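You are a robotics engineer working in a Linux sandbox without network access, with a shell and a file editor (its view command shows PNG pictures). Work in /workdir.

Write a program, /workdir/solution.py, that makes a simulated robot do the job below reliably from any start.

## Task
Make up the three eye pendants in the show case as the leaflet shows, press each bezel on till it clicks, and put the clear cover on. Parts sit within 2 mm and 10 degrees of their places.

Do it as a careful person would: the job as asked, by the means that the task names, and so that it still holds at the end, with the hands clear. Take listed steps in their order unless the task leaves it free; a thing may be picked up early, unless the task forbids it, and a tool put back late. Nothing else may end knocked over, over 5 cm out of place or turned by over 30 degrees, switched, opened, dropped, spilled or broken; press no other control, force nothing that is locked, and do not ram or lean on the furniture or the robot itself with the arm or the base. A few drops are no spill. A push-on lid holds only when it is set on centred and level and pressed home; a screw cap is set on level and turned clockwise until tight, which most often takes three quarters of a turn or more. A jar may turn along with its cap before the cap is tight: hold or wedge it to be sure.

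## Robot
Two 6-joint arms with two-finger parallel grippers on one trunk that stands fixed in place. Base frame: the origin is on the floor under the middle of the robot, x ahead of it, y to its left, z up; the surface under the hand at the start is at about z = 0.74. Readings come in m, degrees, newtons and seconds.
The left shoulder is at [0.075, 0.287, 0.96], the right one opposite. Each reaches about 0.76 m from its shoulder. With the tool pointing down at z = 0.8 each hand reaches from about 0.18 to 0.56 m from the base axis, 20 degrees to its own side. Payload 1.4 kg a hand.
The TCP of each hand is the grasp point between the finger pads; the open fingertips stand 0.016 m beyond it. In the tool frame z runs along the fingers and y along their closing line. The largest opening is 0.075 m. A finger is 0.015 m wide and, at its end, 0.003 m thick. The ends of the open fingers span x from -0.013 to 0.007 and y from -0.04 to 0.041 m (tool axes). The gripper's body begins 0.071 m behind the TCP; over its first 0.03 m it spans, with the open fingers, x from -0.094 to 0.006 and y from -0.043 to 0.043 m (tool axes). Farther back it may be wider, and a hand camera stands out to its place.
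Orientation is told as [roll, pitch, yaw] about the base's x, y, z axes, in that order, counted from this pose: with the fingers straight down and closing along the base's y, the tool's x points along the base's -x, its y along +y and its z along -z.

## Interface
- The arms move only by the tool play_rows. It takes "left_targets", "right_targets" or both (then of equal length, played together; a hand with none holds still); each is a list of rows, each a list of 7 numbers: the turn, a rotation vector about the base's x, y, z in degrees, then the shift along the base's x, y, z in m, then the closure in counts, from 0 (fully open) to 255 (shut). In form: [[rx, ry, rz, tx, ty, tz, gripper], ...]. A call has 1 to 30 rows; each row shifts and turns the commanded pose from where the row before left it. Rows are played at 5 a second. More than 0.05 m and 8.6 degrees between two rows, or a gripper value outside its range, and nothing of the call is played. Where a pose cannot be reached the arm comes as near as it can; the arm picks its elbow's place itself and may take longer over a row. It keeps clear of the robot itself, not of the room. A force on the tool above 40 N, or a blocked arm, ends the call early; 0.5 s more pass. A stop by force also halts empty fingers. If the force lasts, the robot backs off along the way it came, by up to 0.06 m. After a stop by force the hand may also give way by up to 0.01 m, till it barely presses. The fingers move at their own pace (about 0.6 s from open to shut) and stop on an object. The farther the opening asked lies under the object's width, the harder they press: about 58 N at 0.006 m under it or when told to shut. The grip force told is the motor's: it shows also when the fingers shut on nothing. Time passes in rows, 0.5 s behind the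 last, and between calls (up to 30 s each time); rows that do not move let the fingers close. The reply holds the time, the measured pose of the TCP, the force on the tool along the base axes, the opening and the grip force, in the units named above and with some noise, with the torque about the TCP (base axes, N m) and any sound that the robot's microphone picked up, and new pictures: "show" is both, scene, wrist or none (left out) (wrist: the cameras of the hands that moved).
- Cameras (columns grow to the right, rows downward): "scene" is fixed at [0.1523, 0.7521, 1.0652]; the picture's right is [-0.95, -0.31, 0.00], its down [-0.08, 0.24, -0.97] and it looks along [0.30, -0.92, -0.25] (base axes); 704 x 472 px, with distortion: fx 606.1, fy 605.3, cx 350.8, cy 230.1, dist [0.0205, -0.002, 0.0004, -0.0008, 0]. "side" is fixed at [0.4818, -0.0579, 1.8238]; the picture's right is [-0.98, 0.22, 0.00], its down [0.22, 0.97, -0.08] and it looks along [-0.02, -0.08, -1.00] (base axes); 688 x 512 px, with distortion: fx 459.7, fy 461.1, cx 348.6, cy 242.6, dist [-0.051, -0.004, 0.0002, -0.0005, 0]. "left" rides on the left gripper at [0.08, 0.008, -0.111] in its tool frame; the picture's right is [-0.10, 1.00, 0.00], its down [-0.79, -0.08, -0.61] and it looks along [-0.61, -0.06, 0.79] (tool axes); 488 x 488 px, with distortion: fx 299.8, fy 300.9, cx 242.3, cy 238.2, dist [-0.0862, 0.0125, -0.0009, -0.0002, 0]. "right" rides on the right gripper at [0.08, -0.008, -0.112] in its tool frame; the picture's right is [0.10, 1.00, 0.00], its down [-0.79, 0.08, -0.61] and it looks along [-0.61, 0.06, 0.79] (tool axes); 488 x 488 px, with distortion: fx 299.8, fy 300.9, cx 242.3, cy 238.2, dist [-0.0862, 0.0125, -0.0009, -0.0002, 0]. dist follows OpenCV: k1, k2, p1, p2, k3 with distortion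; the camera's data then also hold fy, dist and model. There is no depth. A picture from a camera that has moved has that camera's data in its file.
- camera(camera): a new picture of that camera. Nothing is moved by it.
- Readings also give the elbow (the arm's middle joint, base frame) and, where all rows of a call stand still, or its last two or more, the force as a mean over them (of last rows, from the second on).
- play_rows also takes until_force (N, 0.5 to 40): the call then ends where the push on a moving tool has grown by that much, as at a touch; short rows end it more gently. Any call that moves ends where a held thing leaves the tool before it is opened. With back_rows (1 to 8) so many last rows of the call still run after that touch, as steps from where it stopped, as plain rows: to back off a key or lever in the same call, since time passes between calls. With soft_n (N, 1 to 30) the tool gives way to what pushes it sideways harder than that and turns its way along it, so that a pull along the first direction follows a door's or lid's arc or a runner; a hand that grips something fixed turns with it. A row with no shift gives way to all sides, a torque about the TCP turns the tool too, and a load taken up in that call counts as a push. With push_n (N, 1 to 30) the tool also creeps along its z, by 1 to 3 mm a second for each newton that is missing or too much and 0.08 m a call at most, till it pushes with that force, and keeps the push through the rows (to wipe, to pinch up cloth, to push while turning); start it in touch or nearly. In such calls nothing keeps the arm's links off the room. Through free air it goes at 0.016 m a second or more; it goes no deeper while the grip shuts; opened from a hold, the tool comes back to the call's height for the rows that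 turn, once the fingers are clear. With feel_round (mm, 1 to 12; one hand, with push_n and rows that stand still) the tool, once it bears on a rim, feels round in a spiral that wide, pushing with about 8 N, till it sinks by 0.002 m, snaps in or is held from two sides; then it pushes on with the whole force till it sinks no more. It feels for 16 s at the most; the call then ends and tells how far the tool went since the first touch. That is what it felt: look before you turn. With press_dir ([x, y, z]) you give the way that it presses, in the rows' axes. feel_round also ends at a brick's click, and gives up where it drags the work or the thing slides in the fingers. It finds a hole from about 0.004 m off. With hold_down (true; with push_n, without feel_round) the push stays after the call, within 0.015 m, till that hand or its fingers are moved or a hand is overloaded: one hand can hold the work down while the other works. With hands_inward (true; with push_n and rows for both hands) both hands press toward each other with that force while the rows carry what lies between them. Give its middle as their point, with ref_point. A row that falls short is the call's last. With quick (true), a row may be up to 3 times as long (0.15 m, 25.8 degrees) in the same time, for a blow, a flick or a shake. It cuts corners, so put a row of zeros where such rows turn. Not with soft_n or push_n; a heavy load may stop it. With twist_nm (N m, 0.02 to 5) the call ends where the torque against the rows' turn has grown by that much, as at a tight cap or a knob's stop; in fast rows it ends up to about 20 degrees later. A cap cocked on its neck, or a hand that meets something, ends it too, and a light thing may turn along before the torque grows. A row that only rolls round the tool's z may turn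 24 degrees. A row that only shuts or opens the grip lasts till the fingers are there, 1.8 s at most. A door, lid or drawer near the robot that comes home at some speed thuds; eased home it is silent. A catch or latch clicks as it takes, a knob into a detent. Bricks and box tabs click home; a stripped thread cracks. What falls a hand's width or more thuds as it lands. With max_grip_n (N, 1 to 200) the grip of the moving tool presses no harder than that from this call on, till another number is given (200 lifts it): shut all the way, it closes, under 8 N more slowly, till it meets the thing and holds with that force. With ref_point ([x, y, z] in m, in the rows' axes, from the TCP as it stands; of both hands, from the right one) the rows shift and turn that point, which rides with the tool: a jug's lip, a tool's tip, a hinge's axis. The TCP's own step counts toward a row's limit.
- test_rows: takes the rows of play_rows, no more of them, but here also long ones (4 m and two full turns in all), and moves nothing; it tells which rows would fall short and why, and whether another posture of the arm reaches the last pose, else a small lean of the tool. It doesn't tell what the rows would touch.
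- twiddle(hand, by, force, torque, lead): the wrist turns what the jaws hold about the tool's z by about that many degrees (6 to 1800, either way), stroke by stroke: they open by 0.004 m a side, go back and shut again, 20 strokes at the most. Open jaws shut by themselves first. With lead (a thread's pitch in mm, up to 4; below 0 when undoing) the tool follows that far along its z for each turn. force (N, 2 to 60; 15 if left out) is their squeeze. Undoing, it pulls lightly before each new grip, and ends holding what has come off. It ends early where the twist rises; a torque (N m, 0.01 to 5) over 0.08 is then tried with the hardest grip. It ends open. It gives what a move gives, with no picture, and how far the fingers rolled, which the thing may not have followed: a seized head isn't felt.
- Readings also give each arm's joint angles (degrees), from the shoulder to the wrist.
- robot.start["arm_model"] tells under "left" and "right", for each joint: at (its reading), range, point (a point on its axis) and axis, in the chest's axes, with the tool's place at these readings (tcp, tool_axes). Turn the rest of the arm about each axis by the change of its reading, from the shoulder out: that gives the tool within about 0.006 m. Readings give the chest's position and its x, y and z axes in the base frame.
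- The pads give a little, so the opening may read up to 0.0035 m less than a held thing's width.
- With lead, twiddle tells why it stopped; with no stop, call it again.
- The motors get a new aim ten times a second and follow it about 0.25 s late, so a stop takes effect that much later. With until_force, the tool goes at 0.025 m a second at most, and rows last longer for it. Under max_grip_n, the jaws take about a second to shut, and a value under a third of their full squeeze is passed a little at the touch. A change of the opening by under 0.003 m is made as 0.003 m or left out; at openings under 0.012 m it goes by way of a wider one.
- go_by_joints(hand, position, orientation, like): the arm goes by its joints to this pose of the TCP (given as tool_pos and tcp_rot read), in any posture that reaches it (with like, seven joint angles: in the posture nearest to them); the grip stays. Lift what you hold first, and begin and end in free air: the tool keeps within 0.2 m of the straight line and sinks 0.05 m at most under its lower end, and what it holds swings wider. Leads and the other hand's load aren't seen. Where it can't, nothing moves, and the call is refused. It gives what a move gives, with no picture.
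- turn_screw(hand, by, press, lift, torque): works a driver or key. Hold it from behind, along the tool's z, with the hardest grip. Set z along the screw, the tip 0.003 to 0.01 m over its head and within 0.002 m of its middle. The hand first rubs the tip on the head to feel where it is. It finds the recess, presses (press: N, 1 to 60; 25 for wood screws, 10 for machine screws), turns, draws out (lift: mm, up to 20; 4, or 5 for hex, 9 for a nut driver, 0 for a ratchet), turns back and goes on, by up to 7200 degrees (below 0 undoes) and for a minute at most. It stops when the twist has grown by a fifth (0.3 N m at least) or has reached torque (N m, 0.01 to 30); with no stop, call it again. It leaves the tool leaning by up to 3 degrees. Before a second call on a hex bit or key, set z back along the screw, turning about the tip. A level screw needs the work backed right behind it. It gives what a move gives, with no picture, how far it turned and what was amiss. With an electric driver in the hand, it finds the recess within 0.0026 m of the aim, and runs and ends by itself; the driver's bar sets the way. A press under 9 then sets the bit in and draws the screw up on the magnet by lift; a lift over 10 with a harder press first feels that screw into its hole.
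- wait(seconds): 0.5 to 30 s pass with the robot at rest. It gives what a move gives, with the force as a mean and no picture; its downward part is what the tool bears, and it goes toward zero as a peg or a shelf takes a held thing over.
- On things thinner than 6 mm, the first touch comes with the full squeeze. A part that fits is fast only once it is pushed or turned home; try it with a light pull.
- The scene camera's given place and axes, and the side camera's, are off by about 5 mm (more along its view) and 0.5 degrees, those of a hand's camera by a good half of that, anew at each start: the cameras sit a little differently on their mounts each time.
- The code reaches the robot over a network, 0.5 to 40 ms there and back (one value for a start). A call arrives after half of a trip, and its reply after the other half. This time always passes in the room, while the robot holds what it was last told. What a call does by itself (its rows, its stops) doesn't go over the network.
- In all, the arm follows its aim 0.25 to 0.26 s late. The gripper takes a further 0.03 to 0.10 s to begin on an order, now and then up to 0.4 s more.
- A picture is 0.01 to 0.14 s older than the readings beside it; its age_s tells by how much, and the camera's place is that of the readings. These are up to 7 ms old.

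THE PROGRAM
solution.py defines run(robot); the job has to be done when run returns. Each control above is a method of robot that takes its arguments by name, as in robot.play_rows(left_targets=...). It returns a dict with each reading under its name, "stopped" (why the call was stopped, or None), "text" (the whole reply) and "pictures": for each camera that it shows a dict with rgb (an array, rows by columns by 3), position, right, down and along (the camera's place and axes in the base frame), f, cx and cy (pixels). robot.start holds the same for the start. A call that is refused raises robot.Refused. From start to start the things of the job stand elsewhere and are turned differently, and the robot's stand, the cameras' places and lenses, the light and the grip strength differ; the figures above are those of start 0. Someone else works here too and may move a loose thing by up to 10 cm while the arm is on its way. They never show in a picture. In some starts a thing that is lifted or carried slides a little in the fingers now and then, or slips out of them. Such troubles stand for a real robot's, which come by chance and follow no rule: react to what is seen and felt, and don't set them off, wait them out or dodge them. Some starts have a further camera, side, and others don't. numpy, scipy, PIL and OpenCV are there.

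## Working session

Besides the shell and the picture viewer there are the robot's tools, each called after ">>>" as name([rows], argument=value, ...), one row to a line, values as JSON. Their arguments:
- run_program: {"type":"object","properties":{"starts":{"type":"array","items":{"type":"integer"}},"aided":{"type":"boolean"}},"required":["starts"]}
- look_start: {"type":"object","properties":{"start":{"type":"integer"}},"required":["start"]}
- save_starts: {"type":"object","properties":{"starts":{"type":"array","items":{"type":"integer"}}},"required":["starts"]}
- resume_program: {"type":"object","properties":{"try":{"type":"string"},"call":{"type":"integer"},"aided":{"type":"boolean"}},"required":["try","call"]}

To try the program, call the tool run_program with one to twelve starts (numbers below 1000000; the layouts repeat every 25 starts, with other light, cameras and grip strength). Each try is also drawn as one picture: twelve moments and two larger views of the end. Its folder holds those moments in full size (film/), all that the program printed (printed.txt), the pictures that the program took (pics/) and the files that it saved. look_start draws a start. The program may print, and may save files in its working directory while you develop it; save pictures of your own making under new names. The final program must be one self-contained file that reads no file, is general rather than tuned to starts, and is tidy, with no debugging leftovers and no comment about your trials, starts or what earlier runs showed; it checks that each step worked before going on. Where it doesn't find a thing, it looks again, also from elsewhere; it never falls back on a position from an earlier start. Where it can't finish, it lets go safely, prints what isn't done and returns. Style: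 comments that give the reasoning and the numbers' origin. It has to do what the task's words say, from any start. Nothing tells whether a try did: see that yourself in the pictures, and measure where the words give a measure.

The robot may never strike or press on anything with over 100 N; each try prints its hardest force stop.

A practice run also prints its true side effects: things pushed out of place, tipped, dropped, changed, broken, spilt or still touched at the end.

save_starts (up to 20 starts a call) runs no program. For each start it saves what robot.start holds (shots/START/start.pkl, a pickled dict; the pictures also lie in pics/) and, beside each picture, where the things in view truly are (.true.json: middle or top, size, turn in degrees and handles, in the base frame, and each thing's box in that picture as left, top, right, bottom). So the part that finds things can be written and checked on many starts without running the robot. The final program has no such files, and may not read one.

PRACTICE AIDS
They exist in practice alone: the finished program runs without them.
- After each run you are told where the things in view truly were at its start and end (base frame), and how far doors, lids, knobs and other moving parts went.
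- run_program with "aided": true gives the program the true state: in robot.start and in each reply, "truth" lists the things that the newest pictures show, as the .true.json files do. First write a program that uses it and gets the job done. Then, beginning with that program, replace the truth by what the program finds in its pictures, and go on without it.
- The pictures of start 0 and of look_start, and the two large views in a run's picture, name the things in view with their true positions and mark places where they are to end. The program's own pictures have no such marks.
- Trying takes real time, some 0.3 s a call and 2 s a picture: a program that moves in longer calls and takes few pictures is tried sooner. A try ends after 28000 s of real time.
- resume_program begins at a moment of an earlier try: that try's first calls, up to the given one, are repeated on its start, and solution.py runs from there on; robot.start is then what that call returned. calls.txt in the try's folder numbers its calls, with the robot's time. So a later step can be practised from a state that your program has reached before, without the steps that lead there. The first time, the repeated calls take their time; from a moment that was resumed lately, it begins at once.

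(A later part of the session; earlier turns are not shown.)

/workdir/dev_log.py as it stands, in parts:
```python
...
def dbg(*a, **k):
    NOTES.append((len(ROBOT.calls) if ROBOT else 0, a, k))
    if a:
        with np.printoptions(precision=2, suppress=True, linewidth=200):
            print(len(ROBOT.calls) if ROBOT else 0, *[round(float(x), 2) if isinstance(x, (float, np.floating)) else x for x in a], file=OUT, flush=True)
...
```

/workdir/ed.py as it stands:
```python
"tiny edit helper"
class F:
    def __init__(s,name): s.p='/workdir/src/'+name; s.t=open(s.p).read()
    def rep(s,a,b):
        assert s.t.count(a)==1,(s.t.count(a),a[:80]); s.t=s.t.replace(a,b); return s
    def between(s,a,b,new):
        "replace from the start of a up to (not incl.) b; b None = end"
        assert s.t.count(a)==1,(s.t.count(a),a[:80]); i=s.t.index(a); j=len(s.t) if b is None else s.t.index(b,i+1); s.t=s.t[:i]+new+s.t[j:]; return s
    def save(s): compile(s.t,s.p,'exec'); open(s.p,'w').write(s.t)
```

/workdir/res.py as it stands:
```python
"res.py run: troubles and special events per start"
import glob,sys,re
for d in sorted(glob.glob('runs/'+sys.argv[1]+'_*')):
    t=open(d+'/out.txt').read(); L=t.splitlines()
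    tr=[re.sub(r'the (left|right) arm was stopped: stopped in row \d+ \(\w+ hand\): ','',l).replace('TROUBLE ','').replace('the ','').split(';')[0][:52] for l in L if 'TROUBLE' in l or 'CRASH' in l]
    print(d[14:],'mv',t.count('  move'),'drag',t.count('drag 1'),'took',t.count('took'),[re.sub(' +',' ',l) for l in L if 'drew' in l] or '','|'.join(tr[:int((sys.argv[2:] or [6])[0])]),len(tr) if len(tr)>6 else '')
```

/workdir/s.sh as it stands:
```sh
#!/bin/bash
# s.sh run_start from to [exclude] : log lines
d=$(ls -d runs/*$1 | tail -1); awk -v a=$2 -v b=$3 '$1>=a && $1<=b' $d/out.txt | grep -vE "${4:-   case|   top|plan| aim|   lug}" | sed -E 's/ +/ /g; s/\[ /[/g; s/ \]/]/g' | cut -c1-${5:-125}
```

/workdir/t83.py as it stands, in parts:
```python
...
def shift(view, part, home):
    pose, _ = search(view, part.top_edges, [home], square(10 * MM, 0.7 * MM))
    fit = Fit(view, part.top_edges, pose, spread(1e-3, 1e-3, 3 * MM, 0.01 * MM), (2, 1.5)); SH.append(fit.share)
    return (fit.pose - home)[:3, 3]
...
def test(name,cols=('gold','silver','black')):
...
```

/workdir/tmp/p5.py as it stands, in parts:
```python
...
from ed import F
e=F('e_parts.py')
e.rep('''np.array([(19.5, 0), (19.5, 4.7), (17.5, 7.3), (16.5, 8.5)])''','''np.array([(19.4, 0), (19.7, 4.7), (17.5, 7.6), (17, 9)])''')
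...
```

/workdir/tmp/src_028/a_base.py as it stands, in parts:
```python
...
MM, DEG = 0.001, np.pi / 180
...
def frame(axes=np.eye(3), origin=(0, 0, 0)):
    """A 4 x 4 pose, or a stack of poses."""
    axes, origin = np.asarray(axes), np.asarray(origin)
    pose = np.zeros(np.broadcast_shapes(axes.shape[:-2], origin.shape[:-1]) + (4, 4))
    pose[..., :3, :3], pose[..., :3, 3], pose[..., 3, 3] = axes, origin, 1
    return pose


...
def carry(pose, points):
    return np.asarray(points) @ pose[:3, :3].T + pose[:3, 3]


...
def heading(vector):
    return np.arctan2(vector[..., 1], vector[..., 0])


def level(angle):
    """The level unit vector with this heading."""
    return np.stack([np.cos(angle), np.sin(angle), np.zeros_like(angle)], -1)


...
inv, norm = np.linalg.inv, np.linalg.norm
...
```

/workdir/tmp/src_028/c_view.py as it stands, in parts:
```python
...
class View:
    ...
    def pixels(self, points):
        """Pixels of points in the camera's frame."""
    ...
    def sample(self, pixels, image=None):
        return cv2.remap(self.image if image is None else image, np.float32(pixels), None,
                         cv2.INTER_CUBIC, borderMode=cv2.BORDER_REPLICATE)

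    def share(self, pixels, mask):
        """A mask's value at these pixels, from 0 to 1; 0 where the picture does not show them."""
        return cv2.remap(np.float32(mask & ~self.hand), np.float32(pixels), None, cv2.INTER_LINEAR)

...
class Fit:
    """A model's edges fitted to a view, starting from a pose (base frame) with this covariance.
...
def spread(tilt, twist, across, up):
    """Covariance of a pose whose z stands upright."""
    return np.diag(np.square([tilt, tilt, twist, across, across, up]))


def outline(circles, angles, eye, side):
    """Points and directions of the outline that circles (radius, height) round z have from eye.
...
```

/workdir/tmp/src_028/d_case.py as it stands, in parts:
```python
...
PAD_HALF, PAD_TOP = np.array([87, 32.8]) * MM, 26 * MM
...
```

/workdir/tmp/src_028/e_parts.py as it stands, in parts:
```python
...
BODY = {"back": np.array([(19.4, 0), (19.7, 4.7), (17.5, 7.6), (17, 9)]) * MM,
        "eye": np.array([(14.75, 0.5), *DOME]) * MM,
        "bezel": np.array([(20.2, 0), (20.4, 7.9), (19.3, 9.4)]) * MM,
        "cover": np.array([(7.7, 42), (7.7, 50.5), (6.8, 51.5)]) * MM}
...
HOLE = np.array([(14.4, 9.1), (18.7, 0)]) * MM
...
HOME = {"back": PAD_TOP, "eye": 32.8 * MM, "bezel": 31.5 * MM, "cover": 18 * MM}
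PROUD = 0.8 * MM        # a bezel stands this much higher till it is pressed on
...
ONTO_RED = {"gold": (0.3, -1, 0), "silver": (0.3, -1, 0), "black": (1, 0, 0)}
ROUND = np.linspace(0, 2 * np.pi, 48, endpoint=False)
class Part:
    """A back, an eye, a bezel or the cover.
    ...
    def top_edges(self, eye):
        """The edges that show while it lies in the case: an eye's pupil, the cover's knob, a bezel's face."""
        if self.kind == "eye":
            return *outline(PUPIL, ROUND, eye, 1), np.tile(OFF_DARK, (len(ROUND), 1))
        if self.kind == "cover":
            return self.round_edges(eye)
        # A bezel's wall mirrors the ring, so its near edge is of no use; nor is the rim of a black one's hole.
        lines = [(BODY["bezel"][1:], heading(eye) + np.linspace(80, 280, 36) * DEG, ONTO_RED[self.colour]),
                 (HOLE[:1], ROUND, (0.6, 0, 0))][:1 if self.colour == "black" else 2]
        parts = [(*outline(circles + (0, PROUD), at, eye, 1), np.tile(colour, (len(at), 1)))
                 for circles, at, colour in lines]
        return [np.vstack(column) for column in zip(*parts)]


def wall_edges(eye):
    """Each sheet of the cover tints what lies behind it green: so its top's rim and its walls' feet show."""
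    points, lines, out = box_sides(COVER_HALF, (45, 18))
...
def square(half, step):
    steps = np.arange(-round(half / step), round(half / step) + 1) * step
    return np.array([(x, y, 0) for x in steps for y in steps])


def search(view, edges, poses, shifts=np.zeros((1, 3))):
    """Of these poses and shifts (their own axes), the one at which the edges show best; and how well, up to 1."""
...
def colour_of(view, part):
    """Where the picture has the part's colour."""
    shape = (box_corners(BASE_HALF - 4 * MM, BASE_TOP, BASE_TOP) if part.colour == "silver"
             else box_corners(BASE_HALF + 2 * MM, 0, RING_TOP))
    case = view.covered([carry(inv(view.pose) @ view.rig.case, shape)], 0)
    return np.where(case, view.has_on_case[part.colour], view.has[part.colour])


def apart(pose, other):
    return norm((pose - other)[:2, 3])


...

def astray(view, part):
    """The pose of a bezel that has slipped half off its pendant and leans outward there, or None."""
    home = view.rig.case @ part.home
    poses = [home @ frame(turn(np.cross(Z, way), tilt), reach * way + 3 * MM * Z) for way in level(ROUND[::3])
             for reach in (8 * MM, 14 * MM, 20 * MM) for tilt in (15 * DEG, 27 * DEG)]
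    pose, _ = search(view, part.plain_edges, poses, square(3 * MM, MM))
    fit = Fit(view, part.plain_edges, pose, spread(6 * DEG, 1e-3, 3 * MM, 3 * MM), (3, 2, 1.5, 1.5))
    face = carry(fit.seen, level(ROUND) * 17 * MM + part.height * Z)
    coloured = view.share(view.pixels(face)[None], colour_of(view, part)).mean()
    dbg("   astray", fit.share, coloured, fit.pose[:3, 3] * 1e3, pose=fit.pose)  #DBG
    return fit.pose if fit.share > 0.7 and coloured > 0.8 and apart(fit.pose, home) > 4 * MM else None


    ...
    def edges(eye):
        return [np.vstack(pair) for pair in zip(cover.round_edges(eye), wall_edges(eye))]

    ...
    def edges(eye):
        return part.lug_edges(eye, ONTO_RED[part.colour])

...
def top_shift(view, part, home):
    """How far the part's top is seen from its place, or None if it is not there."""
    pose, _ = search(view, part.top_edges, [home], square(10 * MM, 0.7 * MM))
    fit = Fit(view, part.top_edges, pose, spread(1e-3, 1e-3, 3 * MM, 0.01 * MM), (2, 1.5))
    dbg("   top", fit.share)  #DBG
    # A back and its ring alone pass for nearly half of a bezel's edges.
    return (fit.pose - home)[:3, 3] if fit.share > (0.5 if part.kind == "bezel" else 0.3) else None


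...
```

```bash
cd /workdir && cat > t84.py <<'E'
from t83 import *
def make(mode):
    def top_edges(self, eye):
        at=heading(eye) + np.linspace(80, 280, 36) * DEG
        p,l=outline(BODY["bezel"][1:] + (0, PROUD), at, eye, 1)
        behind=carry(self.home,p+(p-eye)*(PAD_TOP-HOME['bezel']-p[:,2:])/(p-eye)[:,2:])
        beyond=(np.abs(behind[:,:2])>PAD_HALF+ (6*MM if mode&2 else 0)).any(1)
        c=np.where(beyond[:,None],self.off if mode&1 else np.zeros(3),ONTO_RED[self.colour])
        if self.colour!='black':
            p2,l2=outline(HOLE[:1]+(0,PROUD),ROUND,eye,1); p,l,c=np.vstack([p,p2]),np.vstack([l,l2]),np.vstack([c,np.tile((.6,0,0),(48,1))])
        return p,l,c
    Part.top_edges=top_edges
for m in (0,1,2,3): make(m); test(m)
E
python t84.py
```

```text
0
  gold 60 seated [1.3 1.8 1.9 2.1] share [0.56 0.65 0.65 0.71] bare 29 [0.5  0.52 0.52] size [0.2 0.6 0.6] 
      4.2/0.62/7 2.5/0.35/168 1.0/0.30/147 2.9/0.43/26 0.9/0.43/139 3.1/0.29/-173 1.4/0.26/-109 2.0/0.35/-8 10.6/0.39/0 3.0/0.62/7
  silver 62 seated [1.2 1.6 1.8 2.2] share [0.54 0.64 0.69 0.71] bare 29 [0.48 0.5  0.5 ] size [0.2 0.5 0.6] 
      4.6/0.61/11 3.6/0.73/7 4.6/0.67/0 3.6/0.63/-8 3.3/0.39/-8 3.0/0.49/-12 3.5/0.73/-10
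  black 68 seated [1.1 1.7 1.7 1.9] share [0.61 0.64 0.64 0.64] bare 33 [0.67 0.75 0.81] size [0.2 0.4 0.5] 
      4.2/0.72/-15 8.6/0.53/21 4.4/0.67/-2 3.1/0.94/-5 3.5/0.83/-3 4.4/0.86/-9 3.4/0.81/-10 3.7/0.83/0 2.6/0.78/17 3.2/0.83/-19 3.8/0.83/2
1
  gold 60 seated [1.3 1.8 1.9 2.1] share [0.56 0.65 0.68 0.71] bare 29 [0.5  0.52 0.52] size [0.2 0.2 0.5] 
      4.2/0.70/8 2.5/0.35/168 1.0/0.30/147 0.7/0.32/113 0.9/0.42/140 3.1/0.29/-173 1.4/0.26/-109 10.2/0.42/-1 10.6/0.39/0 3.1/0.64/6
  silver 62 seated [1.2 1.6 1.8 2.2] share [0.54 0.64 0.69 0.71] bare 29 [0.46 0.48 0.48] size [0.5 0.6 0.8] 
      4.6/0.61/11 3.6/0.69/7 4.6/0.67/0 3.6/0.63/-8 3.3/0.48/-9 3.1/0.49/-13 3.4/0.73/-9
  black 68 seated [1.1 1.7 1.7 2. ] share [0.61 0.64 0.64 0.64] bare 33 [0.67 0.75 0.81] size [0.4 0.5 0.7] 
      4.2/0.72/-15 8.5/0.47/20 4.4/0.67/-2 3.1/0.94/-5 3.5/0.83/-3 4.4/0.86/-9 3.4/0.81/-10 3.8/0.83/0 2.7/0.78/17 3.2/0.83/-19 3.8/0.83/2
2
  gold 60 seated [1.3 1.8 1.9 2.1] share [0.56 0.63 0.65 0.65] bare 29 [0.5  0.52 0.52] size [0.2 0.4 0.6] 
      4.2/0.63/8 2.5/0.35/168 1.0/0.30/147 2.9/0.44/26 0.9/0.43/139 3.1/0.29/-173 1.4/0.26/-109 0.6/0.37/-51 10.6/0.39/0 3.0/0.56/7
  silver 62 seated [1.2 1.6 1.8 2.2] share [0.54 0.58 0.6  0.64] bare 29 [0.49 0.49 0.5 ] size [0.5 0.6 0.6] 
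      4.6/0.61/11 3.6/0.73/7 4.6/0.67/0 3.6/0.63/-8 2.9/0.51/-9 3.0/0.49/-13 3.5/0.71/-9
  black 68 seated [1.1 1.7 1.7 2.1] share [0.58 0.64 0.64 0.64] bare 33 [0.67 0.75 0.83] size [0.4 0.5 0.7] 
      4.2/0.72/-15 8.5/0.47/20 4.4/0.67/-2 3.1/0.94/-5 3.5/0.83/-3 4.4/0.86/-9 3.4/0.81/-10 3.8/0.83/0 2.7/0.78/16 3.2/0.83/-19 3.8/0.83/2
3
  gold 60 seated [1.3 1.8 1.9 2.1] share [0.56 0.63 0.65 0.65] bare 29 [0.5  0.52 0.52] size [0.2 0.4 0.6] 
      4.2/0.63/8 2.5/0.35/168 1.0/0.30/147 2.9/0.44/26 0.9/0.43/139 3.1/0.29/-173 1.4/0.26/-109 0.6/0.37/-51 10.6/0.39/0 3.0/0.56/7
  silver 62 seated [1.2 1.6 1.8 2.2] share [0.54 0.58 0.6  0.64] bare 29 [0.49 0.49 0.5 ] size [0.5 0.6 0.6] 
      4.6/0.61/11 3.6/0.73/7 4.6/0.67/0 3.6/0.63/-8 2.9/0.51/-9 3.0/0.49/-13 3.5/0.71/-9
  black 68 seated [1.1 1.7 1.8 2.1] share [0.58 0.64 0.64 0.64] bare 33 [0.67 0.75 0.83] size [0.4 0.5 0.7] 
      4.2/0.72/-15 8.5/0.47/20 4.4/0.67/-2 3.1/0.94/-5 3.5/0.83/-3 4.4/0.86/-9 3.4/0.81/-10 3.8/0.83/0 2.7/0.78/17 3.3/0.83/-19 3.8/0.83/2
```

```bash
cd /workdir && cat > t85.py <<'E'
from t83 import *
def faces(s,rad,arc,far):
    out=[]
    for v,case in s['looks']:
        im=np.float32(v.image); v.image=im; p=s['part']; home=case@p.home; sh=shift(v,p,home)
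        seen=inv(v.pose)@frame(origin=sh)@home; eye=inv(seen)[:3,3]
        pts=level(heading(eye)+np.pi*far+np.linspace(-arc,arc,24)*DEG)[None]*np.array(rad)[:,None,None]*MM+(p.height+PROUD)*Z
        c=v.sample(v.pixels(carry(seen,pts))); red,green,blue=np.moveaxis(np.maximum(c,.004),-1,0); blueness=np.log(blue/red)
        m={"gold": (green > 0.62 * red) & (green < 0.92 * red) & (blue < 0.36 * red) & (red > 0.2),"silver":(blueness>-.6)&(red>.3)&(blueness<.35),"black": (np.maximum(red, blue) < 0.25) & (red < 2 * blue + 0.03)}[p.colour]
        out.append(m.mean()); v.image=np.float16(im)
    return np.mean(out)
for rad,arc,far in(((15,16),50,0),((15.5,17),180,0),((16,18),70,1)):
    print(rad,arc,far)
    for c in('gold','silver','black'):
        R=np.array([(s['part'].tilt,faces(s,rad,arc,far)) for s in S if s['part'].colour==c])
        print(' ',c,'seated',np.sort(R[(R[:,0]>=0)&(R[:,0]<=2),1])[:5],'bare',np.sort(R[R[:,0]<0,1])[-4:],'caught',R[(R[:,0]>2)&(R[:,0]<15),1],'off',R[R[:,0]>=15,1])
E
python t85.py
```

```text
(15, 16) 50 0
  gold seated [0.91 0.94 0.95 0.95 0.96] bare [0.98 0.99 0.99 1.  ] caught [1.   0.99] off [0.85 0.8  0.77 0.76 0.79 0.94 0.62 0.54]
  silver seated [0.95 1.   1.   1.   1.  ] bare [0.96 0.99 1.   1.  ] caught [1.   1.   0.96 1.   1.   1.   1.  ] off []
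  black seated [0. 0. 0. 0. 0.] bare [0.94 0.98 0.99 1.  ] caught [0.47 0.52 0.95 0.57 0.93 0.71 0.57 0.58 0.36 0.46 0.51] off []
(15.5, 17) 180 0
  gold seated [0.97 0.97 0.98 0.98 0.98] bare [0.73 0.76 0.78 0.79] caught [1.   0.98] off [0.8  0.91 0.71 0.78 0.66 0.75 0.66 0.79]
  silver seated [0.96 0.98 0.99 1.   1.  ] bare [0.7  0.7  0.73 0.75] caught [1. 1. 1. 1. 1. 1. 1.] off []
  black seated [0.44 0.48 0.48 0.5  0.51] bare [0.42 0.45 0.47 0.49] caught [0.68 0.52 0.98 0.73 0.92 0.86 0.76 0.66 0.65 0.62 0.68] off []
(16, 18) 70 1
  gold seated [0.74 0.88 0.89 0.9  0.91] bare [0.69 0.78 0.8  0.84] caught [0.98 0.88] off [0.71 0.84 0.66 0.68 0.44 0.56 0.69 1.  ]
  silver seated [0.93 0.99 0.99 0.99 1.  ] bare [0.5  0.52 0.55 0.55] caught [1. 1. 1. 1. 1. 1. 1.] off []
  black seated [0.53 0.54 0.57 0.58 0.61] bare [0.15 0.16 0.16 0.18] caught [0.64 0.52 0.97 0.64 0.91 0.77 0.64 0.67 0.83 0.76 0.8 ] off []
```

```bash
cd /workdir && python - <<'E'
from ed import F
F('e_parts.py').rep('''        # A bezel's wall mirrors the ring, so its near edge is of no use; nor is the rim of a black one's hole.
        lines = [(BODY["bezel"][1:], heading(eye) + np.linspace(80, 280, 36) * DEG, ONTO_RED[self.colour]),
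                 (HOLE[:1], ROUND, (0.6, 0, 0))][:1 if self.colour == "black" else 2]
        parts = [(*outline(circles + (0, PROUD), at, eye, 1), np.tile(colour, (len(at), 1)))
                 for circles, at, colour in lines]
        return [np.vstack(column) for column in zip(*parts)]
''','''        # A bezel's wall mirrors the ring, so its near edge is of no use; nor is the rim of a black one's hole.
        points, lines = outline(BODY["bezel"][1:] + (0, PROUD), heading(eye) + np.linspace(80, 280, 36) * DEG, eye, 1)
        rays = (points - eye) / (points - eye)[:, 2:]
        behind = carry(self.home, points + rays * (PAD_TOP - HOME["bezel"] - points[:, 2:]))
        on_pad = (np.abs(behind[:, :2]) < PAD_HALF).all(1, keepdims=True)
        parts = [(points, lines, np.where(on_pad, ONTO_RED[self.colour], self.off))]
        if self.colour != "black":
            parts.append((*outline(HOLE[:1] + (0, PROUD), ROUND, eye, 1), np.tile((0.6, 0, 0), (len(ROUND), 1))))
        return [np.vstack(column) for column in zip(*parts)]
''').rep('''    face = carry(fit.seen, level(ROUND) * 17 * MM + part.height * Z)
    coloured = view.share(view.pixels(face)[None], colour_of(view, part)).mean()
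    dbg("   astray", fit.share, coloured, fit.pose[:3, 3] * 1e3, pose=fit.pose)  #DBG
    return fit.pose if fit.share > 0.7 and coloured > 0.8 and apart(fit.pose, home) > 4 * MM else None
''','''    dbg("   astray", fit.share, face_colour(view, part, fit), fit.pose[:3, 3] * 1e3, pose=fit.pose)  #DBG
    return fit.pose if fit.share > 0.7 and face_colour(view, part, fit) > 0.8 and apart(fit.pose, home) > 4 * MM else None
''').rep('''def astray(view, part):''','''def face_colour(view, part, fit):
    """The share of a bezel's face that has its colour, for a fit of it over the case."""
    face = carry(fit.seen, level(ROUND) * 16.7 * MM + (part.height + PROUD / 2) * Z)
    return view.share(view.pixels(face)[None], view.has_on_case[part.colour]).mean()


def astray(view, part):''').save()
E
cat > t85.py <<'E'
from t83 import *
def faces(s):
    out=[]
    for v,case in s['looks']:
        v.image=np.float32(v.image); part=s['part']; home=case@part.home
        red, green, blue = np.moveaxis(np.maximum(cv2.GaussianBlur(v.image, None, 0.6), 0.004), -1, 0); blueness=np.log(blue/red)
        v.has_on_case={"gold": (green > 0.62 * red) & (green < 0.92 * red) & (blue < 0.36 * red) & (red > 0.2),"silver":(blueness>-.6)&(red>.3),"black": (np.maximum(red, blue) < 0.25) & (red < 2 * blue + 0.03)}
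        pose, _ = search(v, part.top_edges, [home], square(10 * MM, 0.7 * MM))
        fit = Fit(v, part.top_edges, pose, spread(1e-3, 1e-3, 3 * MM, 0.01 * MM), (2, 1.5))
        out.append((part.tilt,fit.share,face_colour(v,part,fit))); v.image=np.float16(v.image); v.has_on_case=None
    return out
for c in('gold','silver','black'):
    R=np.array([faces(s) for s in S if s['part'].colour==c]); t=R[:,0,0]; R=R.min(1)
    for name,m in(('seated',(t>=0)&(t<=2)),('caught',(t>2)&(t<15)),('bare',t<0),('off',t>=15)):
        r=R[m][:,1:]; 
        if len(r): r=r[np.argsort(r.sum(1))]; r=r[:7] if name in('seated','caught') else r[::-1][:7]; print(c,name,' '.join('%.2f/%.2f'%tuple(x) for x in r))
E
python t85.py
```

```text
gold seated 0.56/1.00 0.65/1.00 0.68/0.98 0.71/0.98 0.71/0.98 0.74/0.99 0.73/1.00
gold caught 0.64/1.00 0.70/1.00
gold bare 0.52/0.83 0.50/0.84 0.43/0.84 0.43/0.80 0.42/0.79 0.44/0.65 0.52/0.56
gold off 0.42/0.81 0.30/0.92 0.32/0.85 0.39/0.74 0.42/0.70 0.26/0.75 0.35/0.64
silver seated 0.54/1.00 0.64/1.00 0.69/1.00 0.71/1.00 0.73/1.00 0.73/1.00 0.74/1.00
silver caught 0.48/1.00 0.49/1.00 0.61/1.00 0.63/1.00 0.67/1.00 0.69/1.00 0.73/1.00
silver bare 0.46/0.96 0.43/0.93 0.38/0.93 0.40/0.84 0.40/0.84 0.36/0.87 0.39/0.83
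black seated 0.72/0.39 0.72/0.43 0.61/0.60 0.69/0.52 0.72/0.53 0.89/0.37 0.72/0.59
black caught 0.47/0.10 0.72/0.53 0.83/0.61 0.78/0.69 0.83/0.68 0.81/0.74 0.83/0.73
black bare 0.75/0.41 0.81/0.25 0.56/0.42 0.67/0.26 0.50/0.38 0.67/0.20 0.44/0.34
```

```bash
cd /workdir && python - <<'E'
from ed import F
F('e_parts.py').rep('''    dbg("   astray", fit.share, face_colour(view, part, fit), fit.pose[:3, 3] * 1e3, pose=fit.pose)  #DBG
    return fit.pose if fit.share > 0.7 and face_colour(view, part, fit) > 0.8 and apart(fit.pose, home) > 4 * MM else None
''','''    face = carry(fit.seen, level(ROUND) * 17 * MM + part.height * Z)
    coloured = view.share(view.pixels(face)[None], colour_of(view, part)).mean()
    dbg("   astray", fit.share, coloured, fit.pose[:3, 3] * 1e3, pose=fit.pose)  #DBG
    return fit.pose if fit.share > 0.7 and coloured > 0.8 and apart(fit.pose, home) > 4 * MM else None
''').between('def face_colour(','def astray(','').rep('''    # A back and its ring alone pass for nearly half of a bezel's edges.
    return (fit.pose - home)[:3, 3] if fit.share > (0.5 if part.kind == "bezel" else 0.3) else None''','''    # A back and its ring alone pass for some 40 % of a bezel's edges.
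    return (fit.pose - home)[:3, 3] if fit.share > (0.46 if part.kind == "bezel" else 0.3) else None''').save()
E
python res.py 032 | cut -c1-260 | head -30; ./s.sh 032_start139 55 110 'case|plan' | cut -c1-150
```

```text
139 mv 15 drag 1 took 0 ['76 drew 31.97 [-5.55 -0.37] -0.71', '91 drew 24.01 [1.45 1.81] 0.23', '102 drew 12.01 [-1.59 -1.56] -0.23'] 184 a finger has landed on something beside silver b|228 a finger has landed on something beside silver b 
140 mv 11 drag 0 took 0   
141 mv 16 drag 0 took 0 ['91 drew 15.91 [-1.72 -1.15] -0.06', '102 drew 13.87 [-0.69 1.58] 0.18', '112 drew 13.83 [-0.43 -0.23] 0.0', '123 drew 13.35 [-0.49 -0.1 ] 0.06', '134 drew 11.52 [-1.41 -0.64] -0.1']  
143 mv 13 drag 0 took 0  150 green eye is not where it was 
144 mv 15 drag 0 took 0  175 green eye is not where it was|208 green eye is not where it was|466 cover has slid in jaws 
146 mv 12 drag 0 took 0   
147 mv 10 drag 0 took 0  402 silver bezel is nowhere to be seen|468 silver bezel is nowhere to be seen|534 silver bezel is nowhere to be seen 
152 mv 11 drag 2 took 0   
164 mv 15 drag 1 took 0 ['75 drew 30.81 [-4.44 -0.79] -0.68', '87 drew 24.6 [-2.7 1.25] -0.32', '97 drew 12.3 [-0.18 0.05] 0.01'] 159 jaws shut to 0 mm, which is not silver back|367 orange eye is not where it was|487 black bezel is not where it was 
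57 perch 1.25 -3.25 1.0 1.0 0.98
57 examine green eye 1.0 1 [515.28 247.63 736.83] -0.0
57 lay_flat blue eye
60 perch 3.51 -2.66 0.92 0.92 1.0
60 examine blue eye 0.92 1 [633.31 243.3 740.67] -0.0
60 lay_flat orange eye
63 perch 1.6 -0.82 0.96 0.96 0.94
63 examine orange eye 0.96 1 [358.42 132.41 739.03] 0.0
63 fit_in gold back
67 aim 0 [1.94 -0.45] 9.95 first
68 aim 1 [-0.55 -0.53] 10.29 wrist
69 rests [-0.35 -1.45 -0.98] [-4. 3.5 0.1] left 330.0 30.0
76 drew 31.97 [-5.55 -0.37] -0.71
76 fit_in gold back
80 aim 0 [0.41 -3.2] 11.7 first
81 aim 1 [-1.45 -0.61] 10.37 wrist
82 aim 2 [-2.2 -0.03] 6.82 wrist
83 aim 3 [-0.87 -0.71] 10.7 all
84 rests [-0.56 -1.89 2.87] [-3.1 1.6 3.5] left 330.0 30.0
91 drew 24.01 [1.45 1.81] 0.23
91 fit_in gold back
95 aim 0 [-1.35 -2.64] 15.0 first
96 aim 1 [-0.26 -0.64] 13.65 wrist
97 rests [-0.46 -1.09 -0.85] [-1.2 1.3 2.8] left 330.0 30.0
102 drew 12.01 [-1.59 -1.56] -0.23
102 fit_in gold back
105 examine gold back 1.0 0.85 [404.15 -18.39 735.4] -126.0
105 move gold back right 310.0 20.0 80.0 None 
109 track 1.0 0.58 [-1.55 6.59 4.98]
110 aim 0 [0.85 1.67] 15.39 first
```

```bash
cd /workdir && cat src/b_arm.py; cat src/f_plan.py
```

```text
# ---------------------------------------------------------------- moving an arm

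# A joint comes to rest short of its aim by about this much, whichever way it went.
FRICTION = np.array([0.35, 0.9, 0.45, 0.4, 0.42, 0.45]) * DEG
# Torque for a radian between aim and joint, from pressing the fingertips on the table.
STIFFNESS = np.array([80, 76, 80, 19, 15, 12.])
WIDEST = 0.075
# The fingertips' corner on the camera's side (tool frame): their lowest point when they lean out.
TIP = np.array([0.006, 0, 0.016])


def hand_outline(opening):
    """Points on the outside of the fingers, the gripper's body and the camera (tool frame)."""
    points = []
    for up in np.array([0, 4, 9, 16, 25, 36, 50, 67]) * MM:
        # A finger is a wedge: 10 mm by 3 mm at its end, and wider on the side away from the camera.
        for x in np.linspace(TIP[0], -0.004 - 0.95 * up - 6 * up**2, 3 + int(up / 0.012)):
            for y in (opening / 2, opening / 2 + 0.003 + 0.3 * up):
                points += [(x, y, TIP[2] - up), (x, -y, TIP[2] - up)]
    for x, z in ((0.097, -0.098), (0.111, -0.116), (0.063, -0.124)):
        points += [(x, y, z) for y in (-0.03, -0.01, 0.01, 0.03)]
    return np.array(points)


def span(poses):
    """The least and the greatest y of the wrist, the gripper's body and the camera, each taken as a ball."""
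    middles, radii = np.array([-LINKS[5], (-0.044, 0, -0.1), (0.095, 0, -0.112)]), [0.07, 0.066, 0.035]
    across = poses[..., 1, :3] @ middles.T + poses[..., 1, 3:]
    return (across - radii).min(-1), (across + radii).max(-1)


class Arm:
    """One arm, steered joint by joint.

    Friction holds each joint anywhere within a band round its aim. So the aims are kept as joint
    angles, each is set beyond its goal by the friction, and the rows are worked out from them.
    """

    def __init__(self, robot, name):
        self.robot, self.name = robot, name
        self.side = 1 if name == "left" else -1
        self.closure = 0
        self.read(robot.start)
        self.aim = self.q.copy()
        self.sag = np.zeros(6)      # middle of the friction band, learnt from each move's end
        # The hand's range of y. It ends 3 cm short of the other, parked hand, and on the right at a wall,
        # which is taken to be close by till pictures tell more.
        self.lane = [-0.22, np.inf] if self.side > 0 else [-0.39, 0.22]
        self.snaps = 0              # how many the microphone has heard
        self.true_pose = lambda q: tool_pose(self.side, q)      # the Rig puts a better one here

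    def read(self, reply):
        """Take in a reply. Joint angles and tool pose are both rounded; together they are finer."""
        def told(what):
            return np.array(reply[f"{self.name}_{what}"], float)

        mirror = np.where([1, 0, 0, 0, 1, 1], -self.side, 1)
        q = (np.delete(told("joint angles"), 2) - [0, 0, 0, 0, 90, 0]) * DEG * mirror
        axes = Rotation.from_euler("xyz", told("tcp_rot"), degrees=True).as_matrix() @ turn(Y, np.pi)
        own = tool_pose(self.side, q)
        miss = np.r_[twist_of(frame(axes) @ inv(own))[:3], told("tool_pos") - own[:3, 3]]
        weight = 1 / np.repeat([0.06 * DEG, 0.1 * MM, 0.035 * DEG], [3, 3, 6])
        system = np.vstack([jacobian(self.side, q), np.eye(6)]) * weight[:, None]
        self.q = q + np.linalg.lstsq(system, np.r_[miss, np.zeros(6)] * weight, rcond=None)[0]
        self.opening = float(told("gripper_width"))
        self.force, self.squeeze = told("wrist_force"), float(told("grasp_force"))  #DBG

    def rows_to(self, aim):
        """Rows that take the aim there on a straight line in joint space, within a row's limits."""
        for count in range(1, 200):
            poses = [tool_pose(self.side, q) for q in np.linspace(self.aim, aim, count + 1)]
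            rows = np.array([[*twist_of(b @ inv(a))[:3] / DEG, *(b - a)[:3, 3], self.closure]
                             for a, b in zip(poses, poses[1:])])
            if norm(rows[:, :3], axis=1).max() < 8 and norm(rows[:, 3:6], axis=1).max() < 0.04:
                break
        self.aim = np.array(aim)
        return rows.tolist()

    def play(self, aims, **options):
        rows = [row for aim in aims for row in self.rows_to(aim)]
        for first in range(0, len(rows), 30):
            reply = self.robot.play_rows(**{f"{self.name}_targets": rows[first:first + 30]}, **options)
            self.read(reply)
            self.snaps += any(word in str(reply.get("heard")) for word in ("snap", "click"))
            if reply["stopped"] or "out of reach" in reply["text"]:
                self.aim = self.q.copy()        # the rest of the rows is lost
                raise Trouble(f"the {self.name} arm was stopped: {reply['stopped'] or 'out of reach'}")

    def follow(self, path, learn=0.6):
        """Go through these joint angles, and rest in the middle of the friction band.

        This share of the miss at the end corrects the band's middle; it is 0 where the hand touches something.
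        """
        path = np.array([self.q, *path])
        way = np.clip(np.diff(path, axis=0) / (0.3 * DEG), -1, 1)
        aims = path[1:] + self.sag + way * FRICTION
        self.play([*aims, aims[-1], path[-1] + self.sag])
        self.sag += learn * np.clip(path[-1] - self.q, -DEG, DEG) * np.abs(way[-1])

    def raised(self, q, height):
        """The posture with the tool this much higher, or the nearest that the joints allow."""
        return self.shifted(q, height * Z)

    def shifted(self, q, shift):
        pose = frame(origin=shift) @ tool_pose(self.side, q)
        return np.clip(solve_joints(self.side, pose), LOWEST, HIGHEST)

    def lowest(self, q):
        return carry(self.true_pose(q), hand_outline(self.opening))[:, 2].min()

    def drawn_in(self, q):
        """The posture with the fingertips near enough to swing clear of the leaflets at the back."""
        out = (carry(self.true_pose(q), TIP) - SHOULDER * [1, self.side, 1]) * [1, 1, 0]
        return self.shifted(q, out * min(0, 0.58 / norm(out) - 1))

    def upward(self, q, floor):
        """A path straight up from a posture till all of the hand is above the floor."""
        short = floor - self.lowest(q)
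        steps = int(np.ceil(short / 0.02))
        return [self.raised(q, short * (k + 1) / steps) for k in range(steps)]

    def travel(self, goal, floor=TABLE + 0.075):
        """Up, across and down to a posture. The default floor clears the cover's knob by 2 cm."""
        up, down = self.upward(self.q, floor), self.upward(goal, floor)
        corners = [(up or [self.q])[-1], (down or [goal])[-1]]
        if abs(goal[0] - self.q[0]) > 8 * DEG:
            corners[1:1] = map(self.drawn_in, corners)
        across = [q for a, b in zip(corners, corners[1:]) if np.abs(b - a).max() > 1e-6
                  for q in np.linspace(a, b, int(np.abs(b - a).max() / (6 * DEG)) + 2)[1:]]
        for q in across[:-1]:
            while self.lowest(q) < floor - 0.008:
                q[1] -= 0.5 * DEG
            while span(self.true_pose(q))[0] < self.lane[0] - 0.004:
                q[0] += 0.5 * DEG
        path = [*up, *across, *down[-2::-1]]
        self.follow(path + [goal] if down or not path else path)

    def rise(self, height):
        """Straight up, slowly at first."""
        self.follow([self.raised(self.q, share * height) for share in (0.2, 0.5, 1)])

    def posture(self, bearing, reach, height, lean, swing=0):
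        """Joint angles with the tool this far out; a positive bearing or swing is toward the other arm."""
        origin = SHOULDER * [1, self.side, 0] + reach * level(-self.side * bearing) + height * Z
        axes = hand_axes(-self.side * (bearing + swing), lean)
        return np.clip(solve_joints(self.side, frame(axes, origin)), LOWEST, HIGHEST)

    def park(self):
        """Out of the other arm's way: 10 degrees outward, or as far as the lane has room for the hand."""
        room = np.abs(self.lane).max() - SHOULDER[1] - 0.072
        self.travel(self.posture(-min(room / 0.3, 10 * DEG), 0.26, 1, 0))

    def lever(self, q):
        """How far the fingertips sink for a radian of the shoulder joint."""
        return -jacobian(self.side, q, TIP)[5, 1]

    def sink(self, depth):
        """Lower the hand by the shoulder joint alone: the others stick, and so add no scatter."""
        aim = self.aim.copy()
        aim[1] = self.q[1] + self.sag[1] + FRICTION[1] + depth / self.lever(self.q)
        self.play([*np.linspace(self.aim, aim, 4)[1:], aim])

    def tip_height(self):
        return carry(self.true_pose(self.q), TIP)[2]

    def land(self, depth):
        """Sink by about this much and on till the fingertips rest on something."""
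        self.sink(depth + 2 * MM)
        for _ in range(4):
            before = self.tip_height()
            self.sink(5 * MM)
            if before - self.tip_height() < 1.2 * MM:
                return
        raise Trouble("the fingers found nothing to rest on")

    def push(self, force, point=TIP, rows=3):
        """Bear on something with this force at this point of the tool; no force relaxes the arm."""
        wind = jacobian(self.side, self.q, point)[3:].T @ force / STIFFNESS
        aim = self.q + self.sag + wind + np.clip(wind, -FRICTION, FRICTION)
        self.play([*np.linspace(self.aim, aim, rows + 1)[1:], aim])

    def drag(self, shift):
        """Draw along what the fingertips rest on, and leave it. Aiming 6 mm under it gives a push of 2 to 3 N."""
        self.follow([self.shifted(self.q, share * shift - 6 * MM * Z) for share in np.linspace(0.1, 1, 10)], learn=0)
        self.rise(0.04)

    def grip(self, opening, force=None):
        self.closure = int(round(np.clip(255 * (1 - opening / WIDEST), 0, 255)))
        self.play([self.aim], **({"max_grip_n": force} if force else {}))


# ---------------------------------------------------------------- planning a move

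YAWS, LEANS = np.arange(0, 360, 10) * DEG, np.arange(5, 56, 5) * DEG
# Places where a part may be put down between two moves: both arms reach the middle ones.
SPOTS = np.array([(x, y, TABLE) for x in np.arange(0.30, 0.57, 0.0375) for y in np.arange(-0.44, 0.45, 0.04)])


def grip_pose(yaw, lean, point):
    """Tool pose with the fingertips level with this point, and the pads' middles just above it."""
    axes = hand_axes(yaw, lean)
    ahead = 4.3 * MM * np.maximum(np.cos(2 * np.asarray(lean)), 0)[..., None] * level(yaw)
    return frame(axes, point - ahead - axes @ TIP)


def postures(rig, arm, poses):
    """Joint readings for a stack of tool poses, and which of them the arm can take."""
    exact = solve_joints(arm.side, poses)
    q = exact - rig.error(arm, arm.q)
    camera, wrist = [poses[..., 0, :3] @ point + poses[..., 0, 3] for point in ([0.09, 0, -0.111], -LINKS[5])]
    least, greatest = span(poses)
    # The limits for the camera, the wrist and the elbow are where test_rows finds the trunk too near.
    return q, (in_range(q) & (exact[..., 2] > LOWEST[2]) & (least > arm.lane[0]) & (greatest < arm.lane[1])
               & (camera > 0.198) & (wrist > 0.205) & (q[..., 2] < 156 * DEG))


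def wall_foot(view):
    """How clearly the view shows the foot of a wall on the right, and its y.

    It is a dark line with the bluer table on the robot's side.
    """
    step, size, middle = 2 * MM, 200, -0.57
    pixels = view.from_above(frame(origin=(0.45, middle, TABLE)), (size, size), step)
    colour, shown = np.log(np.maximum(view.sample(pixels), 0.01)), view.shows(pixels)
    light, blueness, shown = colour.mean(-1), colour[..., 2] - colour[..., 0], shown[:, :-12] & shown[:, 12:]
    line = np.minimum(light[:, :-12], light[:, 12:]) - light[:, 6:-6] + blueness[:, 12:] - blueness[:, :-12]
    line = np.ma.median(np.ma.masked_where(~shown, line), 0).filled(0) * (shown.sum(0) > 30)
    return line.max(), middle + (line.argmax() + 6 - size // 2) * step


def view_posture(rig, arm, point, swing=0, lean=0, clearance=0.08):
    """A posture that shows the point clear of the fingers, from close by and about this swing and lean."""
    swings, leans, distances = [grid.ravel() for grid in np.meshgrid(
        np.arange(-60, 61, 10) * DEG, np.arange(-15, 51, 5) * DEG, np.arange(0.16, 0.5, 0.02))]
    axes = hand_axes(heading(point - SHOULDER * [1, arm.side, 1]) + swings, leans)
    # 16 degrees off the tool's z is half way between the fingertips and the picture's edge.
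    in_tool = rig.mount(arm)[:3, 3] + np.outer(distances, turn(Y, -16 * DEG) @ Z)
    poses = frame(axes, point - np.einsum("nij,nj->ni", axes, in_tool))
    q, able = postures(rig, arm, poses)
    able &= poses[:, 2, 3] > TABLE + TIP[2] + clearance
    cost = (((swings - swing) / (20 * DEG)) ** 2 + ((leans - lean) / (10 * DEG)) ** 2 + 40 * distances
            + (np.maximum(0, 46 - q[:, 2] / DEG) / 6) ** 2)
    if not able.any():
        raise Trouble(f"the {arm.name} camera cannot get a look there")
    return np.clip(rig.joints(arm, poses[np.argmin(np.where(able, cost, np.inf))]), LOWEST, HIGHEST)


class Planner:
    """Chooses grips by what the arms reach and what stands on the table."""
    STEP, SHAPE, PLANE = 3 * MM, (280, 520), frame(origin=(0.5, 0, TABLE + 3 * MM))

    def __init__(self, rig, arms, parts):
        self.rig, self.arms, self.parts = rig, arms, parts
        self.bare = np.zeros(self.SHAPE, bool)      # where bare table has been seen
        self.failures = []                          # (arm, point, yaw, lean) of grips that went wrong
        self.heights = self.clutter = None

    def cells(self, points):
        at = np.round((points[..., :2] - self.PLANE[:2, 3]) / self.STEP).astype(int) + np.array(self.SHAPE) // 2
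        return np.clip(at, 0, np.array(self.SHAPE) - 1)

    def patch(self, points):
        """The cells under the hull of these points."""
        hull = cv2.convexHull(np.int32(self.cells(points)[:, ::-1]))
        return cv2.fillConvexPoly(np.zeros(self.SHAPE, np.uint8), hull, 1) > 0

    def see(self, view, round_part=None):
        """Add the bare table that a view shows. Round the given part it overrules earlier views."""
        pixels = view.from_above(self.PLANE, self.SHAPE, self.STEP)
        if round_part:
            self.bare &= ~(self.patch(round_part.pose[:3, 3] + 0.06 * level(ROUND)) & view.shows(pixels))
        self.bare |= view.share(pixels, view.has["table"]) > 0.6

    def draw(self, handled):
        """Map the heights of everything but the handled part and what lies beneath it in its seat."""
        self.clutter = cv2.morphologyEx(np.uint8(~self.bare), cv2.MORPH_OPEN, np.ones((2, 2))) > 0
        margin, case = 3 * MM, self.rig.case
        things = [carry(case, box_corners(BASE_HALF + margin, 0, BASE_TOP - MM)),
                  carry(case, box_corners(PAD_HALF + margin, 0, PAD_TOP))]
        for part in self.parts:
            pose = case @ part.home if part.seated else part.pose
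            if pose is None or part.seated and (part.home[0, 3] == handled.home[0, 3] or handled.kind == "cover"):
                continue
            if part is handled:
                self.clutter &= ~self.patch(carry(pose, part.shape(6 * MM)))
                if part.kind == "back":
                    self.clutter &= ~self.patch(carry(pose, LUG + 9 * MM * level(ROUND)))
                if part.kind == "cover":
                    self.clutter &= ~self.patch(carry(pose, box_corners(COVER_HALF, 0, 0)))
                continue
            things.append(carry(pose, part.shape(margin)))
            if part.kind == "cover":
                things.append(carry(pose, box_corners(COVER_HALF + 2 * margin, 0, COVER_TOP)))
        # What is not known is at least as high as the drying board.
        self.heights = self.clutter * 8 * MM
        for points in things:
            self.heights = np.maximum(self.heights, self.patch(points) * (points[:, 2].max() - TABLE))

    def costs(self, arm, points, opening):
        """For each point, yaw and lean, the cost of setting the fingertips there; infinite if it can't be."""
        yaws, leans = np.meshgrid(YAWS, LEANS, indexing="ij")
        points = np.reshape(points, (-1, 1, 1, 3))
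        poses = grip_pose(yaws, leans, points)
        q, able = postures(self.rig, arm, poses)
        elbow, pitch, tilt, roll = np.moveaxis(q[..., 2:], -1, 0) / DEG
        # A stretched elbow and a leaning hand are less exact; the limits leave room to correct.
        cost = ((np.maximum(0, 65 - elbow) / 20) ** 2 + (np.maximum(0, 48 - elbow) / 5) ** 2
                + (leans / (30 * DEG)) ** 2 + (roll / 80) ** 2 + (tilt / 30) ** 2)
        able &= (np.abs(roll) < 100) & (pitch < 76)
        outline = hand_outline(opening)
        hand = np.einsum("nij,pj->npi", poses[able][:, :3, :3], outline) + poses[able][:, None, :3, 3]
        rows, columns = np.moveaxis(self.cells(hand), -1, 0)
        above = hand[..., 2] - TABLE - 0.04 * norm(outline - TIP * [1, 0, 1], axis=1) * (outline[:, 2] < 0.01)
        depth = np.maximum(self.heights[rows, columns] - above - 0.1 * MM, 0) / MM
        fingers = outline[:, 0] < 0.01
        # A fingertip that lands on something does no harm and is noticed; the camera must touch nothing.
        # Unknown things may be as high as the clay horns, 40 mm.
        cost[able] += (np.minimum(3 * depth.max(1), 9) + 4 * (depth > 0).sum(1) ** 0.5
                       + np.where(depth[:, ~fingers].any(1), np.inf, 0)
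                       + 3 * (self.clutter[rows, columns] & (above < 0.045))[:, ~fingers].any(1))
        for other, point, yaw, lean in self.failures:
            if other is arm:
                near = norm(points[..., :2] - point[:2], axis=-1) < 0.025
                cost += 6 * near * np.exp(-(wrap(yaws - yaw) / (30 * DEG)) ** 2 - ((leans - lean) / (20 * DEG)) ** 2)
        return np.where(able, cost, np.inf)

    def touch(self, part, point, opening, busy, own=0):
        """The best (arm, yaw, lean) to touch a part in the case. Changing from the busy arm costs a little."""
        self.draw(part)
        # Fingertips that lean by over 40 degrees slip off what they press on.
        own = own + (np.maximum(0, LEANS / DEG - 30) / 3) ** 2
        costs = np.array([self.costs(arm, point, opening)[0] + own + 0.7 * (arm is not busy) for arm in self.arms])
        arm, yaw, lean = np.unravel_index(costs.argmin(), costs.shape)
        if not np.isfinite(costs.min()):
            raise Trouble(f"no arm reaches the {part.name} in the case")
        return self.arms[arm], YAWS[yaw], LEANS[lean]

    def grip_costs(self, part, facing):
        """What the part itself adds, for each yaw and lean, while its x has this heading."""
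        cost = np.zeros((len(YAWS), len(LEANS)))
        if part.kind == "back":         # a finger must not meet the lug
            cost[np.abs(np.sin(YAWS - facing)) < np.sin(42 * DEG)] = np.inf
        if part.kind == "eye":          # a finger that leans much gets less of the low rim
            cost += np.maximum(0, LEANS / DEG - 30) / 5
        return cost

    def room(self, part):
        """For each spot and heading of the part, whether the table is free there."""
        footprint = (square(0.1, 0.01) * (*(COVER_HALF + 0.012) / 0.1, 0) if part.kind == "cover"
                     else np.vstack([level(ROUND) * radius for radius in (0.008, 0.018, 0.028, 0.038)]))
        rows, columns = np.moveaxis(self.cells(SPOTS[:, None, None] + footprint @ turn(Z, YAWS).mT), -1, 0)
        return ~self.heights[rows, columns].any(-1) & (SPOTS[:, 1:2] > self.arms[1].lane[0] + 0.1)

    def move(self, part, seat):
        """The next move that takes the part toward this seat, or just to a free spot if seat is None.

        It gives (arm, yaw at the pick, lean, yaw at the end, spot or None for the seat), or None if no
        hand can take the part. The hand keeps its lean, so that the part stays level, and turns about
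        the upright. Where one move doesn't do, the first leaves the part where a second will.
        """
        self.draw(part)
        count, opening, facing = len(YAWS), part.opening, heading(part.pose[:3, 0])
        ahead = (np.arange(count)[:, None] + np.arange(count)) % count      # [turn, yaw] -> yaw after it
        own = self.grip_costs(part, facing)
        if part.perched:        # close along the line that it is tilted about
            own += (30 * (level(YAWS + np.pi / 2) @ part.pose[:3, 2]) ** 2 * 4)[:, None]
        height = max(part.grip_point[2] + 2 * MM, TABLE) if part.perched else TABLE + part.grip_height
        picks = [self.costs(arm, (*part.grip_point[:2], height), opening)[0] + own for arm in self.arms]
        turns, total = np.zeros(count), np.full(1, np.inf)
        if seat is not None:
            period = {"back": 2 * np.pi, "cover": np.pi}.get(part.kind, 10 * DEG)
            turns[np.abs(wrap(YAWS - heading(seat[:3, 0]) + facing, period)) > 5.01 * DEG] = np.inf
            ends = [self.costs(arm, carry(seat, part.grip_height * Z), opening - 4 * MM)[0] for arm in self.arms]
            if part.kind == "cover":        # a camera that skims the cover's top cannot tell its heading
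                ends = [end + np.maximum(0, LEANS / DEG - 30) / 2 for end in ends]
            total = np.array([pick + end[ahead] + turns[:, None, None] for pick, end in zip(picks, ends)])
            if part.perched or part.vague:
                total[:] = np.inf
        best = total.min()
        if best > 7:
            room = np.roll(self.room(part), -round(facing / YAWS[1]), 1)      # [spot, turn]
            spots, room = SPOTS[room.any(1)], room[room.any(1)]
            stops = [self.costs(arm, spots + part.grip_height * Z, opening) for arm in self.arms]
            later = np.zeros(room.shape)
            if seat is not None:
                for first in range(count):
                    rest = np.nonzero(np.isfinite(np.roll(turns, -first)))[0]
                    end = [end[ahead[rest]].min(0) + self.grip_costs(part, facing + YAWS[first]) for end in ends]
                    later[:, first] = np.min([(stop + e).min((1, 2)) for stop, e in zip(stops, end)], 0)
            # Where no second move would do, a third may; it has most choice from the table's middle.
            later = np.minimum(later, 40 + 30 * norm(spots[:, :2] - (0.4, 0), axis=1)[:, None])
            later += np.where(room, 3 + 3 * norm(spots - part.pose[:3, 3], axis=1)[:, None], np.inf)
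            staged = np.array([np.float32(pick) + np.float32(stop)[:, ahead] + np.float32(later)[..., None, None]
                               for pick, stop in zip(picks, stops)])
            if staged.size and staged.min() < best:
                arm, spot, change, yaw, lean = np.unravel_index(staged.argmin(), staged.shape)
                dbg("   plan", best, "staged", staged.min(), "pick", picks[arm][yaw, lean], "later", later[spot, change])  #DBG
                return self.arms[arm], YAWS[yaw], LEANS[lean], YAWS[ahead[change, yaw]], spots[spot]
        if not np.isfinite(best):
            return None
        arm, change, yaw, lean = np.unravel_index(total.argmin(), total.shape)
        dbg("   plan", best, "pick", picks[arm][yaw, lean])  #DBG
        return self.arms[arm], YAWS[yaw], LEANS[lean], YAWS[ahead[change, yaw]], None

    def refuge(self, arm, part, lean, facing):
        """The best (yaw, lean, spot) to put down a part held at this lean. facing is its heading for a yaw of 0."""
        self.draw(part)
        room = np.roll(self.room(part), -round(facing / YAWS[1]), 1)
        costs = (self.costs(arm, SPOTS + part.grip_height * Z, part.opening) + ((LEANS - lean) / (2 * DEG)) ** 2
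                 + np.where(room, 10 * norm(SPOTS - self.rig.tool(arm)[:3, 3], axis=1)[:, None], np.inf)[..., None])
        if not np.isfinite(costs.min()):
            raise Trouble(f"there is no free spot for the {part.name}")
        spot, yaw, lean = np.unravel_index(costs.argmin(), costs.shape)
        return YAWS[yaw], LEANS[lean], SPOTS[spot]

    def stretch(self, part):
        """For a part beyond every grip: (arm, tool pose, pull) to draw it nearer with the shut fingers.

        Rolled on its side the hand can lean much farther before its camera meets the table.
        """
        self.draw(part)
        arm = min(self.arms, key=lambda arm: norm(part.pose[:3, 3] - SHOULDER * [1, arm.side, 1]))
        out = heading(part.pose[:3, 3] - SHOULDER * [1, arm.side, 1])
        pulls = -0.075 * level(out + np.array([0, 20, -20, 40, -40]) * DEG)
        track = part.shape(4 * MM) + part.pose[:3, 3]
        pull = min(pulls, key=lambda pull: (self.heights[self.patch(np.vstack([track, track + pull]))] > 0).sum() // 20)
        swings, leans, rolls = [grid.ravel() * DEG for grid in np.meshgrid(
            np.arange(-20, 21, 10), np.arange(20, 66, 2.5), np.arange(-90, 91, 15))]
        axes = hand_axes(out + swings, leans) @ turn(Z, rolls)
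        top = part.pose[:3, 3] + (COVER_TOP if part.kind == "cover" else 6 * MM) * Z
        # On a bezel or an eye the tips hook in a little beyond the middle; on the cover they stay short of the knob.
        poses = frame(axes, top + level(out) * (-0.02 if part.kind == "cover" else 3 * MM) - axes @ (TIP[2] * Z))
        outline = np.vstack([hand_outline(0), box_corners((0.05, 0.043), -0.101, -0.071) - 0.044 * X])
        outline = outline[outline[:, 2] < -0.015]
        clearance = np.inf
        for share in (0, 0.5, 1):
            hand = np.einsum("nij,pj->npi", axes, outline) + poses[:, None, :3, 3] + share * pull
            rows, columns = np.moveaxis(self.cells(hand), -1, 0)
            clearance = np.minimum(clearance, (hand[..., 2] - TABLE - self.heights[rows, columns]).min(1))
        q, able = postures(self.rig, arm, poses)
        merit = np.minimum(clearance, 0.02) / MM + np.minimum(q[:, 2] / DEG, 45) - np.abs(rolls) / DEG / 30
        merit[~able | (clearance < 3 * MM)] = -np.inf
        if not np.isfinite(merit.max()):
            raise Trouble(f"the {part.name} is out of reach")
        dbg("   stretch", *(np.array([swings, leans, rolls])[:, merit.argmax()] / DEG), clearance[merit.argmax()] * 1e3, q[merit.argmax()] / DEG)  #DBG
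        return arm, poses[merit.argmax()], pull
```

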